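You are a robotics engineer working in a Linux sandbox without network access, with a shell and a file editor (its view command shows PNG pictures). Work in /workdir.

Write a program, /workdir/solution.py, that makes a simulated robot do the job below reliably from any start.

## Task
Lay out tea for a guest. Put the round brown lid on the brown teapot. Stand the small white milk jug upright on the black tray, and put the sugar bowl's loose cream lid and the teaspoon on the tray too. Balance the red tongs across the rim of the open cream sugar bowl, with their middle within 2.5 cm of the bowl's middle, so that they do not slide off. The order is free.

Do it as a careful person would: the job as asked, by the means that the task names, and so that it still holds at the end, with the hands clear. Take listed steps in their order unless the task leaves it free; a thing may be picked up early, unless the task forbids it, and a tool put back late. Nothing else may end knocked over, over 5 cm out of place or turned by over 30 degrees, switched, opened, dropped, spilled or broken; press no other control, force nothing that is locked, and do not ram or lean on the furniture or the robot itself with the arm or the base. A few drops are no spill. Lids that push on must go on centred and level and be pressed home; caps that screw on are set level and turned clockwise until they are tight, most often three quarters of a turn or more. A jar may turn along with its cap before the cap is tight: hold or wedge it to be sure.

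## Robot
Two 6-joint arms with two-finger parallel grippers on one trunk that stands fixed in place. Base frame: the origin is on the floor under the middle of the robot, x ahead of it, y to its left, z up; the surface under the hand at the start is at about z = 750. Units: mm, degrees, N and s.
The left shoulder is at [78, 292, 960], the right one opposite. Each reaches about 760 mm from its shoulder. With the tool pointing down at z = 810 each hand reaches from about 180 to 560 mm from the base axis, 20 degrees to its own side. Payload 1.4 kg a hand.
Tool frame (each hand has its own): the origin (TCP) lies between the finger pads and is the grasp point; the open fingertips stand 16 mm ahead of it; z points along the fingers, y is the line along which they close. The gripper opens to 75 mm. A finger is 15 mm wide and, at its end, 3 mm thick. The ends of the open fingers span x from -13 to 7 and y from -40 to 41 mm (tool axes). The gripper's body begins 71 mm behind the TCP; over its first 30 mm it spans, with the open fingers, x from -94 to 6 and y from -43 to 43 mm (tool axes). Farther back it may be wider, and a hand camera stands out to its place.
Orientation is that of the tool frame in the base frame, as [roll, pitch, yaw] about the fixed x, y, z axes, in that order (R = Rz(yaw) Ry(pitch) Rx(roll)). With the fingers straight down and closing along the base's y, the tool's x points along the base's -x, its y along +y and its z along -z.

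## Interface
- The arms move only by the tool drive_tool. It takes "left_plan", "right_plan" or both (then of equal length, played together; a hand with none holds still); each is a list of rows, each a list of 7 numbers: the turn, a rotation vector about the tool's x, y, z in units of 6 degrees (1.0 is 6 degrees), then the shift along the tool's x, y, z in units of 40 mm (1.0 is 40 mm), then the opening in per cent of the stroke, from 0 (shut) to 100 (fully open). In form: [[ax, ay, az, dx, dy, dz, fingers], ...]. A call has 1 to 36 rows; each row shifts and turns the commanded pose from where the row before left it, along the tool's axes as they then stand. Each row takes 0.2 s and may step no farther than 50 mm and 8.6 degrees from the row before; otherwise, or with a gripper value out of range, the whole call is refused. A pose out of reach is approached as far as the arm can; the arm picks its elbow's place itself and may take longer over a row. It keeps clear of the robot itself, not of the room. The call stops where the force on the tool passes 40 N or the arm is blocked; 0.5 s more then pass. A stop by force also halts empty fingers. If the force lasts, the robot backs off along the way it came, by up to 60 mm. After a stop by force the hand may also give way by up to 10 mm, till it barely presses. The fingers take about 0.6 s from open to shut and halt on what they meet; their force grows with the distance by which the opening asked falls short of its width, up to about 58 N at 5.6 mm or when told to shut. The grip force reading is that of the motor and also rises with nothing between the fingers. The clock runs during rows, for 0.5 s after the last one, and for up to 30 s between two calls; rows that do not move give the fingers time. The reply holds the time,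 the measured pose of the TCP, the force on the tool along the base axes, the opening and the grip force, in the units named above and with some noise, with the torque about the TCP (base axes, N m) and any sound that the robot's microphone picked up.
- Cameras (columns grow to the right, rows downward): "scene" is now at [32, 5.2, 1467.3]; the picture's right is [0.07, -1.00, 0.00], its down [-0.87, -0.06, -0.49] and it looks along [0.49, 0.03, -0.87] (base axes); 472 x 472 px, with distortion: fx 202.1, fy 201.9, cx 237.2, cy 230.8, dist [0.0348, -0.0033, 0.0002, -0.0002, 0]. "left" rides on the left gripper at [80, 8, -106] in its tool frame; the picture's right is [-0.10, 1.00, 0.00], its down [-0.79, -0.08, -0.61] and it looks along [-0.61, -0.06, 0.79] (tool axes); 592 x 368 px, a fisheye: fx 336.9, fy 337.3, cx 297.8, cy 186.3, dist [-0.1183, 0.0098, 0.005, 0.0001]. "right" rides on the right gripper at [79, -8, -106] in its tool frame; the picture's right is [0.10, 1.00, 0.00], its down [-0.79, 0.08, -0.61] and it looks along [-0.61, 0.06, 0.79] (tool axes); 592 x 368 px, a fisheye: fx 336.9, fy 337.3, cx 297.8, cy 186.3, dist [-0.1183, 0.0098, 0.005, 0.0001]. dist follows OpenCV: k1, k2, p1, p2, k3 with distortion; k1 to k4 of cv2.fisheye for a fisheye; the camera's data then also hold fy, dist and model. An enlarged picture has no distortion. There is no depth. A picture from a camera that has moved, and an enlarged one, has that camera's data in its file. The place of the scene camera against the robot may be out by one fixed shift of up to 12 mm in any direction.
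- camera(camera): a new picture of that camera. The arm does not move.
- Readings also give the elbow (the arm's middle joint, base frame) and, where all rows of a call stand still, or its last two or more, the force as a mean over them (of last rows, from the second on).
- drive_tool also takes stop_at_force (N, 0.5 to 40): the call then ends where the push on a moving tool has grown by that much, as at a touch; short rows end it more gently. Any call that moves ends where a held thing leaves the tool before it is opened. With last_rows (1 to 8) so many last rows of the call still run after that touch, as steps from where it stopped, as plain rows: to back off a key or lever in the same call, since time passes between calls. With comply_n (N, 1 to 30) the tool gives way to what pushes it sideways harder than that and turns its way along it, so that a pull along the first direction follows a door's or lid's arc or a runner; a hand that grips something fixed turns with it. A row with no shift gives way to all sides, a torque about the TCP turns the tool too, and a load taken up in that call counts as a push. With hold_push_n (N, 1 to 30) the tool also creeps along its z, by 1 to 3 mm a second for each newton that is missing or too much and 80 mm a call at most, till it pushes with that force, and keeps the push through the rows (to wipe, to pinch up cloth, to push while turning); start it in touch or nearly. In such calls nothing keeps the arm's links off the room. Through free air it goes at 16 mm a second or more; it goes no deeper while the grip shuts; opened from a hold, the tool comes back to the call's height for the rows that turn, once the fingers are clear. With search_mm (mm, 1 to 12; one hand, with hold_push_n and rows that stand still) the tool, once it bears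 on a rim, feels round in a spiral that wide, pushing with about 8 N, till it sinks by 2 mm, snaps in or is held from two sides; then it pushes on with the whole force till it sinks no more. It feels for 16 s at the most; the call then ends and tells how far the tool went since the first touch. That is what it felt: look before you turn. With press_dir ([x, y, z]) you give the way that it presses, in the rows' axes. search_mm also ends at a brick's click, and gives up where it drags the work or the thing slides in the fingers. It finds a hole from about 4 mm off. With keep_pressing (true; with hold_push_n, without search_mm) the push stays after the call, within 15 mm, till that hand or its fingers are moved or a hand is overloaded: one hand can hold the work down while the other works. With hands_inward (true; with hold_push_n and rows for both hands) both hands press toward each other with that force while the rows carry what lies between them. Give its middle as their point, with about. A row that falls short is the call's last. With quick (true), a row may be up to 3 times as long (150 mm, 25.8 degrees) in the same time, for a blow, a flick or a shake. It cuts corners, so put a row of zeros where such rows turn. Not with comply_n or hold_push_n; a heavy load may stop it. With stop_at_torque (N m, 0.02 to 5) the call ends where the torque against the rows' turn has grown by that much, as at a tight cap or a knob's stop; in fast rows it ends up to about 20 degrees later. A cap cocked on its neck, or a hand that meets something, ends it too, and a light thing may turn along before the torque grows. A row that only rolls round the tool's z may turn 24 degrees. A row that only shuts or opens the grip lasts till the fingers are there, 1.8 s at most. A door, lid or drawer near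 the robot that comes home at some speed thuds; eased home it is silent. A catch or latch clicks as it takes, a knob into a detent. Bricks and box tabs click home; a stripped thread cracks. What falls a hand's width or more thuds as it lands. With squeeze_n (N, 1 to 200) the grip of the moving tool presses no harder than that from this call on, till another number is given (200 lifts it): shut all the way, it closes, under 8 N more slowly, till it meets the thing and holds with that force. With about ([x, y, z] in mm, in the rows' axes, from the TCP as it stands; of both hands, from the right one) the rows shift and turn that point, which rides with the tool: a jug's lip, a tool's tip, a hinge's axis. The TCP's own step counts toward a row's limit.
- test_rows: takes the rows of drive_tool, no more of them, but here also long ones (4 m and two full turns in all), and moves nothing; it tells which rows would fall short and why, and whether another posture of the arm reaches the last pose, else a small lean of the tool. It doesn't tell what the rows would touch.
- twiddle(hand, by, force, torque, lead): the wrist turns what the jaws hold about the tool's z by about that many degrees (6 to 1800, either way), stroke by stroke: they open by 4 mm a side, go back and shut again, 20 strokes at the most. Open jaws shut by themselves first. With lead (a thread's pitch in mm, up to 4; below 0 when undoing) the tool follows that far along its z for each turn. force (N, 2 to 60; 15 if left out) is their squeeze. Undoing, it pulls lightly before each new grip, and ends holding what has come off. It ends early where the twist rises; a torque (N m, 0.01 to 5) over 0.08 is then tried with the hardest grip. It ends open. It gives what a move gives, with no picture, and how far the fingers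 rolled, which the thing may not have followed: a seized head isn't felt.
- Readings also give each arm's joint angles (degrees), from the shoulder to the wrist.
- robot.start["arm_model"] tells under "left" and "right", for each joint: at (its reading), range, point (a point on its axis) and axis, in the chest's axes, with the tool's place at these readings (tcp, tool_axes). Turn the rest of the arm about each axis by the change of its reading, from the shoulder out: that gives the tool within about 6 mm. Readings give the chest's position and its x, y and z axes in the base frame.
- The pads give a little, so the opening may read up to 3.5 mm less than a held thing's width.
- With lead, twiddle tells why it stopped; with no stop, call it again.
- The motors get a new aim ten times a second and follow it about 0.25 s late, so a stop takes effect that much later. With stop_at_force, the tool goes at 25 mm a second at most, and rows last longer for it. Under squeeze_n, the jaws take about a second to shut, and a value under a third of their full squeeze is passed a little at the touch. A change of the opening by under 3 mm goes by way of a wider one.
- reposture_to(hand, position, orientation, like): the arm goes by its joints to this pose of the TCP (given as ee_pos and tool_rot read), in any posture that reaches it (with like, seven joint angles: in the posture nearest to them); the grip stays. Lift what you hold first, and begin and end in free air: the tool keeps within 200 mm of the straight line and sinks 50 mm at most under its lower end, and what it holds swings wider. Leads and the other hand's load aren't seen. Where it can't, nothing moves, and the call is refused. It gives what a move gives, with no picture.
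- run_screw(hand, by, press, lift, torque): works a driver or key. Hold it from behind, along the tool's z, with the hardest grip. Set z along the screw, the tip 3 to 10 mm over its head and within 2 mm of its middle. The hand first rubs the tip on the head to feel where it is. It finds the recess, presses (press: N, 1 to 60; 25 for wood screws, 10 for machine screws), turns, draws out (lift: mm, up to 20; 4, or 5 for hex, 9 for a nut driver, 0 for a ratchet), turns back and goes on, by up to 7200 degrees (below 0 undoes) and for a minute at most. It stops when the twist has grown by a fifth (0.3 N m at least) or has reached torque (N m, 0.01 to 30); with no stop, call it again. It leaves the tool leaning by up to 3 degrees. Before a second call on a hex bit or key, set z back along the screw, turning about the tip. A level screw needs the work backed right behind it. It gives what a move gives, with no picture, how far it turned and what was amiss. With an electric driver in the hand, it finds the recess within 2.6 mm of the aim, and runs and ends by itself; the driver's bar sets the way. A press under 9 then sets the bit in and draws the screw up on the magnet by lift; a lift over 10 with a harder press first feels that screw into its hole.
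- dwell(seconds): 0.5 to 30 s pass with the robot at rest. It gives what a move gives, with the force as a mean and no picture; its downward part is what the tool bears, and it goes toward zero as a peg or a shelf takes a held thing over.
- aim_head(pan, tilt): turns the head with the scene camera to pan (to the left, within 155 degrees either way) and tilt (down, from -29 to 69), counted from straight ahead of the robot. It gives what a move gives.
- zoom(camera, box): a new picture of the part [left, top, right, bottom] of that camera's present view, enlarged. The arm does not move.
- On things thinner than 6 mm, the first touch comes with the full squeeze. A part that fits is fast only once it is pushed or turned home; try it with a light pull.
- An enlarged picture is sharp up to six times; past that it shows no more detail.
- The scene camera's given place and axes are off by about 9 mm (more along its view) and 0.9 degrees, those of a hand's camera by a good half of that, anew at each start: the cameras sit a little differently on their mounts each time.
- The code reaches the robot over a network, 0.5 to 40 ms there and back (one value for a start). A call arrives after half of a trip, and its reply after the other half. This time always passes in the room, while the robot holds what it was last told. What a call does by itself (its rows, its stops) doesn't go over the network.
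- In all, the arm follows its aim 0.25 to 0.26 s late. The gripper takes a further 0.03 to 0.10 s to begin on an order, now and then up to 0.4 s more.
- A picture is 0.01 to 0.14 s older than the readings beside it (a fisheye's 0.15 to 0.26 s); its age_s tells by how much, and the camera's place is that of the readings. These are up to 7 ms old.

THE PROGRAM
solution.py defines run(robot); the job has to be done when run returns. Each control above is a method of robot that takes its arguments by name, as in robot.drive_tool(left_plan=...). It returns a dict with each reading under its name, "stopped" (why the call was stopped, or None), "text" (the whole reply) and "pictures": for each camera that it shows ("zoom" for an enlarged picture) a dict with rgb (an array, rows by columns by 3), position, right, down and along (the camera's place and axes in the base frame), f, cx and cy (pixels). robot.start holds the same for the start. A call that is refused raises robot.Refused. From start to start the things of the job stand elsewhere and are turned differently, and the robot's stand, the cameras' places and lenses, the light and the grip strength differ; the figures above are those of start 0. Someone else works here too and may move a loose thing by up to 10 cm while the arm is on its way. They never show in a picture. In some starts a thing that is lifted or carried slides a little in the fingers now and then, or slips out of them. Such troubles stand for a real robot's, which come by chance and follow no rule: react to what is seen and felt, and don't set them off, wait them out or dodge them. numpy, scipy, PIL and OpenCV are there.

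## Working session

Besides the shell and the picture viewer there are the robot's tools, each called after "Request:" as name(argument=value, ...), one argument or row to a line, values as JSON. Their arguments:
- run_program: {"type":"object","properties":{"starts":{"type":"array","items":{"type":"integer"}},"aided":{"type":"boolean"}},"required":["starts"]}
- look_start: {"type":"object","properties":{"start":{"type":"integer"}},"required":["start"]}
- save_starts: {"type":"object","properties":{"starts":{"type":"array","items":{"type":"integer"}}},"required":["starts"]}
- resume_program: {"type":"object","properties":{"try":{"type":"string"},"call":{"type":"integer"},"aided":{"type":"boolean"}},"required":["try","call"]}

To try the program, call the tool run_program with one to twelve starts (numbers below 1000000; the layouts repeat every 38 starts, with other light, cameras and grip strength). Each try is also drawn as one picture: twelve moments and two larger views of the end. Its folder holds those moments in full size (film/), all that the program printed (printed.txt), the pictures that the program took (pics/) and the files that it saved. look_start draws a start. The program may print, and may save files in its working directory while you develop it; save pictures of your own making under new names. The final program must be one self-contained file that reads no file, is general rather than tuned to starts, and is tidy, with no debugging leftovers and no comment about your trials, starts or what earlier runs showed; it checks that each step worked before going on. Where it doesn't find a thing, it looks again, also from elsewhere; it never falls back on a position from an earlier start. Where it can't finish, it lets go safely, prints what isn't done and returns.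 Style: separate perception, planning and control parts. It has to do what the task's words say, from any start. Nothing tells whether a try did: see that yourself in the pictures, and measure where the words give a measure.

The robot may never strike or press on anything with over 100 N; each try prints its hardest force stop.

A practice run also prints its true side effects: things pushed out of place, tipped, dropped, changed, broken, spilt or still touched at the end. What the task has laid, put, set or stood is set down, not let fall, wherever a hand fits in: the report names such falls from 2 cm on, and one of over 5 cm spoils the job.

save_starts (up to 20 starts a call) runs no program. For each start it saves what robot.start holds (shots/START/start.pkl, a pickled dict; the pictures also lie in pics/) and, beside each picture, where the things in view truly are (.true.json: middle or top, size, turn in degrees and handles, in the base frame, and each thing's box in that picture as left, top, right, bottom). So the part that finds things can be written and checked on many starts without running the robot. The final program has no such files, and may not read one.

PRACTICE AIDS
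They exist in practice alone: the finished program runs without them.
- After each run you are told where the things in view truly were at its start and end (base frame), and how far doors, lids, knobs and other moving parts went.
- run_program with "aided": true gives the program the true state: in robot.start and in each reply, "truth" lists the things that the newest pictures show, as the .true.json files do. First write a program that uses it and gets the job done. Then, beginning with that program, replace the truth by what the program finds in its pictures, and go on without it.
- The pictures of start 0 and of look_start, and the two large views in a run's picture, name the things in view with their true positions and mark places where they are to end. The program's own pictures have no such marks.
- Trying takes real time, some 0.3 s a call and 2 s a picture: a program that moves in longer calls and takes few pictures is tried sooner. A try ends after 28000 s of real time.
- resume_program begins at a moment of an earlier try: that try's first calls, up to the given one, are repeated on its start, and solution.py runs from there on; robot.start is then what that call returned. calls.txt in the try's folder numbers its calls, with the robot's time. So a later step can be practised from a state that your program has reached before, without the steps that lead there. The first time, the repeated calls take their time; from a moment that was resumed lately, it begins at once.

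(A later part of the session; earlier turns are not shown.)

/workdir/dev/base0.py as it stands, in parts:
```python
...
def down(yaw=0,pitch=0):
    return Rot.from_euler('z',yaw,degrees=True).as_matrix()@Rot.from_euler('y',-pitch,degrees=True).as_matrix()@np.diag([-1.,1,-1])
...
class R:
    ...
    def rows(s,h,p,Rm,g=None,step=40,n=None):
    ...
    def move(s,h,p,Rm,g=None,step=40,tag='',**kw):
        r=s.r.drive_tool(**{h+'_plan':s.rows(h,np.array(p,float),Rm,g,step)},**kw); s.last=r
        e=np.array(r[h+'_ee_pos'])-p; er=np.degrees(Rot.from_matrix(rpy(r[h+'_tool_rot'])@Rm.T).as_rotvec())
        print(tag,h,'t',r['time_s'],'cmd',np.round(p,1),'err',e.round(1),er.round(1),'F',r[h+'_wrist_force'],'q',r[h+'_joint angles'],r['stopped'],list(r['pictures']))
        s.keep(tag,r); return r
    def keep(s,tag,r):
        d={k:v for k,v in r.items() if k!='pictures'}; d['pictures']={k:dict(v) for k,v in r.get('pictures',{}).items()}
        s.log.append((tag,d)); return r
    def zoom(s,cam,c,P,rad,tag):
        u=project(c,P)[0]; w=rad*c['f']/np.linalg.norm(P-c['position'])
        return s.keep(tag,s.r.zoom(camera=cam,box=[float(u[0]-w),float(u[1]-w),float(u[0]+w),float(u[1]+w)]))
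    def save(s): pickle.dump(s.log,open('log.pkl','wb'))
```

Request:
run_program(
  starts=[1],
  aided=true,
)

```text
start 1: the program ran to its end; ended at 22 s after 27 calls; force stops 0; side effects: none; picture: runs/004_start1/film.png
truly, at the start (base frame, mm): teapot lid middle [594.0, 215.0, 770.0], turned 63.0 degrees; teapot middle [636.0, 390.0, 797.0], turned -94.0 degrees; milk jug middle [571.0, -52.0, 800.0], turned 175.0 degrees; tea tray top [410.0, -270.0, 755.0], turned -90.0 degrees; sugar bowl lid middle [530.0, 67.0, 768.0], turned -153.0 degrees; teaspoon middle [325.0, -16.0, 757.0], turned -54.0 degrees; tongs middle [451.0, 282.0, 765.0], turned -90.0 degrees; sugar bowl middle [295.0, 130.0, 782.0], turned 0.0 degrees; leather tray middle [410.0, -270.0, 761.0], turned -90.0 degrees; top desk drawer middle [459.0, 80.0, 613.0], slid to 0.0 (shut 0.0, open 360.0); mobile phone middle [613.0, 579.0, 755.0], turned -84.0 degrees
truly, at the end (base frame, mm): teapot lid middle [594.0, 215.0, 770.0], turned 63.0 degrees; teapot middle [636.0, 390.0, 797.0], turned -94.0 degrees; milk jug middle [571.0, -52.0, 800.0], turned 175.0 degrees; tea tray top [410.0, -270.0, 755.0], turned -90.0 degrees; sugar bowl lid middle [530.0, 67.0, 768.0], turned -153.0 degrees; teaspoon middle [325.0, -16.0, 757.0], turned -54.0 degrees; tongs middle [451.0, 282.0, 765.0], turned -90.0 degrees; sugar bowl middle [295.0, 130.0, 782.0], turned 0.0 degrees; stoneware cup middle [769.0, 275.0, 785.0], turned 44.0 degrees; stoneware cup middle [769.0, 187.0, 785.0], turned 111.0 degrees; mobile phone middle [613.0, 579.0, 755.0], turned -84.0 degrees; leather tray middle [410.0, -270.0, 761.0], turned -90.0 degrees; kettle lid middle [813.0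, 76.0, 896.0], turned to 0.0 degrees (shut 0.0, open 80.0); top desk drawer middle [459.0, 80.0, 613.0], slid to 0.0 (shut 0.0, open 360.0); tea bag middle [547.0, -510.0, 760.0]; stoneware cup middle [877.0, 279.0, 785.0], turned -90.0 degrees
truly, parts that move: top desk drawer slides from 0 (shut) to 360 (open) mm: 0 at the start, 0 to 0 on the way, 0 at the end; desk light switch rocker turns from -7 (shut) to 7 (open) degrees: 7 at the start, 7 to 7 on the way, 7 at the end; kettle lid turns from 0 (shut) to 80 (open) degrees: 0 at the start, 0 to 0 on the way, 0 at the end
 15. , 1475.2]), 'right': array([ 0.1734, -0.9849,  0.    ]), 'down': array([-0.8071, -0.1421, -0.5731]), 'along': array([ 0.5644,  0.0994, -0.8195]), 'f': 1526.4, 'cx': 72.5, 'cy': -141.5, 'age_s': 0.021, 'rgb': (472, 472, 3)}
0.5725123882293701 {'position': array([  38.9,   15. , 1475.2]), 'right': array([ 0.1734, -0.9849,  0.    ]), 'down': array([-0.8071, -0.1421, -0.5731]), 'along': array([ 0.5644,  0.0994, -0.8195]), 'f': 1698.2, 'cx': 621.5, 'cy': 162.7, 'age_s': 0.051, 'rgb': (472, 472, 3)}
0.6652019023895264 {'position': array([  38.9,   15. , 1475.2]), 'right': array([ 0.1734, -0.9849,  0.    ]), 'down': array([-0.8071, -0.1421, -0.5731]), 'along': array([ 0.5644,  0.0994, -0.8195]), 'f': 1475.1, 'cx': 376.1, 'cy': -117.7, 'age_s': 0.024, 'rgb': (472, 472, 3)}
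0.6369614601135254 {'position': array([  38.9,   15. , 1475.2]), 'right': array([ 0.1734, -0.9849,  0.    ]), 'down': array([-0.8071, -0.1421, -0.5731]), 'along': array([ 0.5644,  0.0994, -0.8195]), 'f': 922.3, 'cx': -176.6, 'cy': 55.3, 'age_s': 0.03, 'rgb': (472, 472, 3)}
4.05 times; it has an f, cx and cy of its own
a left t 13.8 cmd [350 300 950] err [-3.5  1.1  0. ] [-0.1 -0.   0.3] F [-5.3, 0.2, -1.8] q [-0.3, 13.1, 0.0, 96.8, 70.1, 89.9, 0.0] None []
a left t 14.5 cmd [350 300 950] err [-3.4  1.   0. ] [-0.2 -0.   0.3] F [-3.8, 0.3, -1.0] q [-0.3, 13.1, 0.0, 96.8, 70.1, 89.8, 0.0] None []
a left t 15.2 cmd [352 300 950] err [-2.9  1.3 -0.5] [-0.2 -0.1  0.3] F [-3.4, 0.3, -0.6] q [-0.4, 13.6, 0.0, 96.2, 70.1, 89.8, 0.0] None []
a left t 16.0 cmd [354 300 950] err [-2.4  1.2  0. ] [-0.2 -0.2  0.3] F [-4.2, 0.9, -1.4] q [-0.3, 14.0, 0.0, 95.6, 70.2, 89.8, 0.0] None []
a left t 16.7 cmd [356 300 950] err [-2.4  1.5  0.2] [-0.2 -0.3  0.4] F [-3.6, 0.5, -2.2] q [-0.4, 14.3, 0.0, 95.1, 70.2, 89.8, 0.0] None []
a left t 17.4 cmd [358 300 950] err [-2.4  1.3  0.1] [-0.2 -0.3  0.3] F [-3.6, -1.3, -1.2] q [-0.3, 14.7, 0.0, 94.6, 70.3, 89.8, 0.0] None []
a left t 18.2 cmd [358 300 948] err [-2.2  1.   2.1] [-0.2 -0.4  0.3] F [-2.0, -0.5, 0.5] q [-0.3, 14.7, 0.0, 94.6, 70.3, 89.8, 0.0] None []
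a left t 18.9 cmd [358 300 946] err [0.3 0.9 3.3] [-0.2 -0.9  0.3] F [0.3, 1.2, 1.2] q [-0.3, 14.8, 0.0, 94.7, 69.6, 89.8, 0.0] None []
a left t 19.6 cmd [358 300 944] err [0.9 0.9 4.2] [-0.2 -0.9  0.3] F [-0.6, 0.8, 1.0] q [-0.3, 14.9, 0.0, 94.7, 69.5, 89.8, 0.0] None []
a left t 21.6 cmd [500 300 950] err [-0.1 -0.8  0.3] [-0.1  0.3  0.1] F [2.1, 1.2, 1.2] q [0.1, 8.6, 0.0, 111.0, 15.7, 90.1, 0.2] None []
```

```bash
cd /workdir; ls -R runs/004_start1 | head -70; cut -c1-400 runs/004_start1/printed.txt | head -70; cat runs/004_start1/calls.txt | cut -c1-200 | head; python3 -c "
import pickle,cv2,numpy as np
L=pickle.load(open('runs/004_start1/log.pkl','rb'))
ims=[p['rgb'] for t,d in L for p in d['pictures'].values()]
print(len(ims))
ims+= [ims[0]*0]*(12-len(ims))
cv2.imwrite('v/a.png',np.vstack([np.hstack(ims[i*4:i*4+4]) for i in range(3)])[:,:,::-1])
"
```

```text
runs/004_start1:
calls.txt
film
film.png
log.pkl
pics
printed.txt
solution.py

runs/004_start1/film:
00_0s.png
01_6s.png
02_6s.png
03_6s.png
04_8s.png
05_8s.png
06_10s.png
07_10s.png
08_15s.png
09_22s.png
10_22s.png
11_22s.png

runs/004_start1/pics:
000_left.json
000_left.png
000_right.json
000_right.png
000_scene.json
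000_scene.png
005_scene.json
005_scene.png
006_zoom.json
006_zoom.png
007_zoom.json
007_zoom.png
008_zoom.json
008_zoom.png
009_zoom.json
009_zoom.png
010_zoom.json
010_zoom.png
011_zoom.json
011_zoom.png
012_zoom.json
012_zoom.png
013_zoom.json
013_zoom.png
015_scene.json
015_scene.png
017_scene.json
017_scene.png
<class 'dict'> dict_keys(['stopped', 'text', 'time_s', 'left_ee_pos', 'left_tool_rot', 'left_wrist_force', 'left_torque', 'left_finger_gap', 'left_gripper_force', 'left_joint angles', 'left_elbow', 'right_ee_pos', 'right_tool_rot', 'right_wrist_force', 'right_torque', 'right_finger_gap', 'right_gripper_force', 'right_joint angles', 'right_elbow', 'chest position', 'chest axes', 'head pan, tilt', '
[{'name': 'teapot lid', 'centre': [594.0, 215.0, 770.0], 'size': [73.0, 73.0, 40.0], 'yaw': 63.0, 'tilt': 0, 'foot_top_z': [750.0, 790.0], 'handles': [[594.0, 215.0, 786.0]]}, {'name': 'teapot', 'centre': [636.0, 390.0, 797.0], 'size': [213.0, 117.0, 94.0], 'yaw': -94.0, 'tilt': 0, 'foot_top_z': [750.0, 844.0], 'handles': [[629.0, 290.0, 804.0]]}, {'name': 'milk jug', 'centre': [571.0, -52.0, 800.
park right t 2.5 cmd [ 220 -480 1000] err [0.6 1.4 1.4] [-0.6 -0.1 -0. ] F [-1.5, 2.5, -1.5] q [-47.5, 2.3, 0.0, 97.4, 79.8, 90.2, -2.5] None []
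3.0907881259918213
time_s: 2.5
left_ee_pos: [244.0, 483.8, 974.6]
left_tool_rot: [179.5, -0.2, -180.0]
left_wrist_force: [-0.2, 0.5, 1.5]
left_torque: [0.03, -0.01, 0.02]
left_finger_gap: 75.0
left_gripper_force: 0.0
left_joint angles: [-38.6, 4.3, 0.0, 101.4, 74.1, 90.6, -38.5]
left_elbow: [91.2, 324.8, 1222.9]
right_ee_pos: [220.6, -478.6, 1001.4]
right_tool_rot: [-179.7, 0.5, 135.0]
right_wrist_force: [-1.5, 2.5, -1.5]
right_torque: [-0.03, 0.03, -0.06]
right_finger_gap: 75.0
right_gripper_force: 0.1
right_joint angles: [-47.5, 2.3, 0.0, 97.4, 79.8, 90.2, -2.5]
right_elbow: [81.0, -322.1, 1224.1]
right joints allow a turn about the tool's z of: [130.0, -120.0]
chest position: [0.0, -0.1, 960.0]
chest axes: [[1.0, 0.0, 0.0], [0.0, 1.0, 0.0], [0.0, 0.0, 1.0]]
head pan, tilt: [-2.9, 63.6]
park left t 4.5 cmd [ 220  480 1000] err [-1.6  0.5 -4.1] [-0.3  0.6 -0.6] F [-0.7, -2.4, -2.3] q [-48.0, 3.2, 0.0, 97.8, 79.6, 90.2, -3.6] None []
time_s: 5.7
left_ee_pos: [218.4, 480.4, 996.0]
left_tool_rot: [179.8, -0.6, -135.6]
left_wrist_force: [0.3, -0.8, -1.9]
left_torque: [-0.02, -0.02, -0.03]
left_finger_gap: 75.0
left_gripper_force: 0.0
left_joint angles: [-47.9, 3.2, 0.0, 97.8, 79.6, 90.2, -3.5]
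left_elbow: [83.2, 326.1, 1223.8]
right_ee_pos: [220.2, -479.4, 1001.4]
right_tool_rot: [-179.7, 0.6, 134.9]
right_wrist_force: [-0.9, 2.6, -1.5]
right_torque: [0.0, -0.02, -0.01]
right_finger_gap: 75.0
right_gripper_force: 0.1
right_joint angles: [-47.6, 2.3, 0.0, 97.3, 79.8, 90.3, -2.4]
right_elbow: [81.0, -322.1, 1224.1]
chest position: [0.0, -0.1, 960.0]
chest axes: [[1.0, 0.0, 0.0], [0.0, 1.0, 0.0], [0.0, 0.0, 1.0]]
head pan, tilt: [10.0, 55.0] [] 1.303647518157959
taken 1.352849006652832
0.6325874328613281 {'position': array([  38.9,   15. , 1475.2]), 'right': array([ 0.1734, -0.9849,  0.    ]), 'down': array([-0.8071, -0.1421, -0.573 ]), 'along': array([ 0.5644,  0.0993, -0.8195]), 'f': 1808.9, 'cx': 435.8, 'cy': 379.5, 'age_s': 0.025, 'rgb': (472, 472, 3)}
0.6073603630065918 {'position': array([  38.9,   15. , 1475.2]), 'right': array([ 0.1734, -0.9849,  0.    ]), 'down': array([-0.8071, -0.1421, -0.5731]), 'along': array([ 0.5644,  0.0994, -0.8195]), 'f': 1929.7, 'cx': 786.7, 'cy': 540.3, 'age_s': 0.021, 'rgb': (472, 472, 3)}
0.5765769481658936 {'position': array([  38.9,   15. , 1475.2]), 'right': array([ 0.1734, -0.9849,  0.    ]), 'down': array([-0.8071, -0.1421, -0.5731]), 'along': array([ 0.5644,  0.0994, -0.8195]), 'f': 1698.2, 'cx': -80.6, 'cy': 302.0, 'age_s': 0.028, 'rgb': (472, 472, 3)}
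0.5249383449554443 {'position': array([  38.9,   15. , 1475.2]), 'right': array([ 0.1734, -0.9849,  0.    ]), 'down': array([-0.8071, -0.1421, -0.5731]), 'along': array([ 0.5644,  0.0994, -0.8195]), 'f': 1696.0, 'cx': 169.3, 'cy': 233.3, 'age_s': 0.024, 'rgb': (472, 472, 3)}
0.585946798324585 {'position': array([  38.9,   15. , 1475.2]), 'right': array([ 0.1734, -0.9849,  0.    ]), 'down': array([-0.8071, -0.1421, -0.5731]), 'along': array([ 0.5644,  0.0994, -0.8195]), 'f': 1526.4, 'cx': 72.5, 'cy': -141.5, 'age_s': 0.021, 'rgb': (472, 472, 3)}
0.5725123882293701 {'position': array([  38.9,   15. , 1475.2]), 'right': array([ 0.1734, -0.9849,  0.    ]), 'down': array([-0.8071, -0.1421, -0.5731]), 'along': array([ 0.5644,  0.0994, -0.8195]), 'f': 1698.2, 'cx': 621.5, 'cy': 162.7, 'age_s': 0.051, 'rgb': (472, 472, 3)}
0.6652019023895264 {'position': array([  38.9,   15. , 1475.2]), 'right': array([ 0.1734, -0.9849,  0.    ]), 'down': array([-0.8071, -0.1421, -0.5731]), 'along': array([ 0.5644,  0.0994, -0.8195]), 'f': 1475.1, 'cx': 376.1, 'cy': -117.7, 'age_s': 0.024, 'rgb': (472, 472, 3)}
0.6369614601135254 {'position': array([  38.9,   15. , 1475.2]), 'right': array([ 0.1734, -0.9849,  0.    ]), 'down': array([-0.8071, -0.1421, -0.5731]), 'along': array([ 0.5644,  0.0994, -0.8195]), 'f': 922.3, 'cx': -176.6, 'cy': 55.3, 'age_s': 0.03, 'rgb': (472, 472, 3)}
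4.05 times; it has an f, cx and cy of its own
a left t 13.8 cmd [350 300 950] err [-3.5  1.1  0. ] [-0.1 -0.   0.3] F [-5.3, 0.2, -1.8] q [-0.3, 13.1, 0.0, 96.8, 70.1, 89.9, 0.0] None []
a left t 14.5 cmd [350 300 950] err [-3.4  1.   0. ] [-0.2 -0.   0.3] F [-3.8, 0.3, -1.0] q [-0.3, 13.1, 0.0, 96.8, 70.1, 89.8, 0.0] None []
a left t 15.2 cmd [352 300 950] err [-2.9  1.3 -0.5] [-0.2 -0.1  0.3] F [-3.4, 0.3, -0.6] q [-0.4, 13.6, 0.0, 96.2, 70.1, 89.8, 0.0] None []
a left t 16.0 cmd [354 300 950] err [-2.4  1.2  0. ] [-0.2 -0.2  0.3] F [-4.2, 0.9, -1.4] q [-0.3, 14.0, 0.0, 95.6, 70.2, 89.8, 0.0] None []
a left t 16.7 cmd [356 300 950] err [-2.4  1.5  0.2] [-0.2 -0.3  0.4] F [-3.6, 0.5, -2.2] q [-0.4, 14.3, 0.0, 95.1, 70.2, 89.8, 0.0] None []
a left t 17.4 cmd [358 300 950] err [-2.4  1.3  0.1] [-0.2 -0.3  0.3] F [-3.6, -1.3, -1.2] q [-0.3, 14.7, 0.0, 94.6, 70.3, 89.8, 0.0] None []
a left t 18.2 cmd [358 300 948] err [-2.2  1.   2.1] [-0.2 -0.4  0.3] F [-2.0, -0.5, 0.5] q [-0.3, 14.7, 0.0, 94.6, 70.3, 89.8, 0.0] None []
a left t 18.9 cmd [358 300 946] err [0.3 0.9 3.3] [-0.2 -0.9  0.3] F [0.3, 1.2, 1.2] q [-0.3, 14.8, 0.0, 94.7, 69.6, 89.8, 0.0] None []
a left t 19.6 cmd [358 300 944] err [0.9 0.9 4.2] [-0.2 -0.9  0.3] F [-0.6, 0.8, 1.0] q [-0.3, 14.9, 0.0, 94.7, 69.5, 89.8, 0.0] None []
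a left t 21.6 cmd [500 300 950] err [-0.1 -0.8  0.3] [-0.1  0.3  0.1] F [2.1, 1.2, 1.2] q [0.1, 8.6, 0.0, 111.0, 15.7, 90.1, 0.2] None []
1 2.5 s drive_tool
2 4.5 s drive_tool
3 5.7 s aim_head
4 5.7 s camera
5 5.7 s zoom
6 5.8 s zoom
7 5.8 s zoom
8 5.8 s zoom
9 5.9 s zoom
10 5.9 s zoom
11
```

View /workdir/v/a.png

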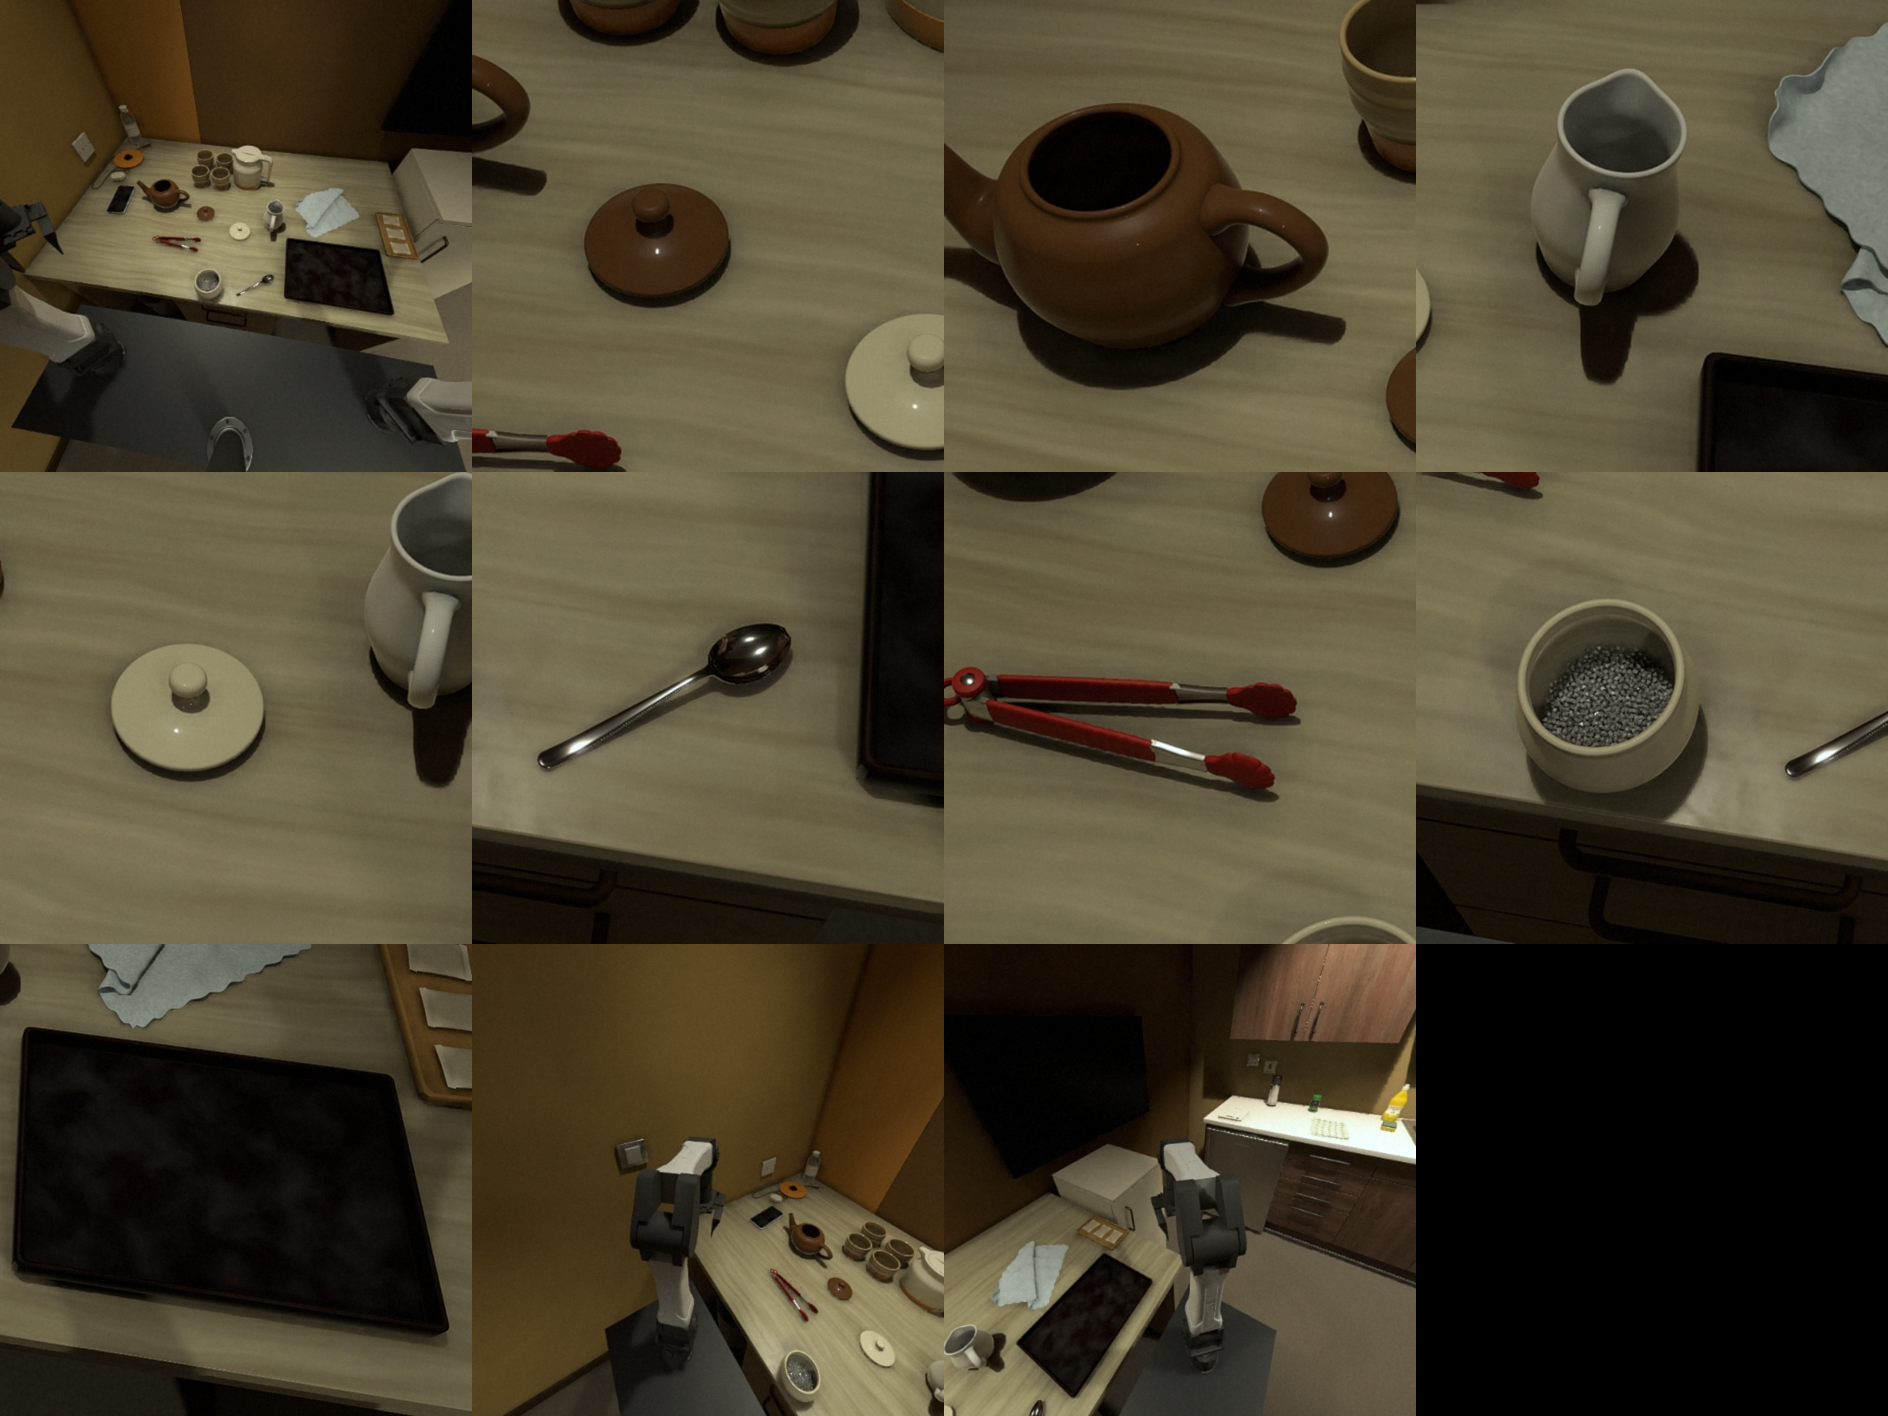

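```bash
cd /workdir; cat > dev/e2.py <<'EOF'
def run(robot):
    s=R(robot)
    a=s.rows('left',np.array([220,480,1000.]),down(45),n=12); b=s.rows('right',np.array([220,-480,1000.]),down(-45),n=12)
    s.keep('park',robot.drive_tool(left_plan=a,right_plan=b))
    s.keep('head',robot.aim_head(pan=12,tilt=56))
    r=s.keep('scene',robot.camera(camera='scene'))
    c=r['pictures']['scene']
    T={t['name']:t for t in r['truth']}
    for x in (340,650):
        for y in (-330,0,330):
            s.zoom('scene',c,np.array([x,y,750.]),220,'tile')
    for n in ['teapot lid','teapot','milk jug','sugar bowl lid','teaspoon','tongs','sugar bowl']:
        if n in T: r=s.zoom('scene',c,np.array(T[n]['centre']),120,n)
    def look(h):
        r=s.keep('cam '+h,robot.camera(camera=h))
        return r
    for p,yaw,pitch in [([380,300,950],0,0),([450,250,930],0,0),([450,250,900],0,0),([450,250,930],-40,0),([450,250,930],40,0),([450,250,930],0,0),([450,150,930],-20,0),([350,150,930],-20,0),([550,200,950],-10,20),([600,250,950],0,35),([620,250,950],0,50),([620,250,900],0,50),([560,100,930],-20,30),([450,250,930],0,0)]:
        s.move('left',p,down(yaw,pitch),tag='mv'); robot.dwell(seconds=0.5); look('left')
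    for g in (100,70,40,10,0):
        s.move('left',[450,250,930],down(0,0),g=g,tag='grip'); robot.dwell(seconds=0.8); r=look('left')
        s.keep('zoom left',robot.zoom(camera='left',box=[170,80,430,240]))
        s.zoom('scene',c,np.array([420,250,980.]),120,'hand')
    s.move('left',[220,480,1000],down(45),g=100,tag='park')
    for p,yaw,pitch in [([380,-100,950],30,0),([430,0,930],40,0),([430,0,930],0,0),([430,0,930],80,0),([500,50,950],40,20),([560,50,950],35,35),([600,50,950],35,50),([430,0,930],40,0)]:
        s.move('right',p,down(yaw,pitch),tag='mv'); robot.dwell(seconds=0.5); look('right')
    s.keep('zoom right',robot.zoom(camera='right',box=[170,80,430,240]))
    s.save()
EOF
cat dev/base0.py dev/e2.py > solution.py
```

```text
(no output)
```

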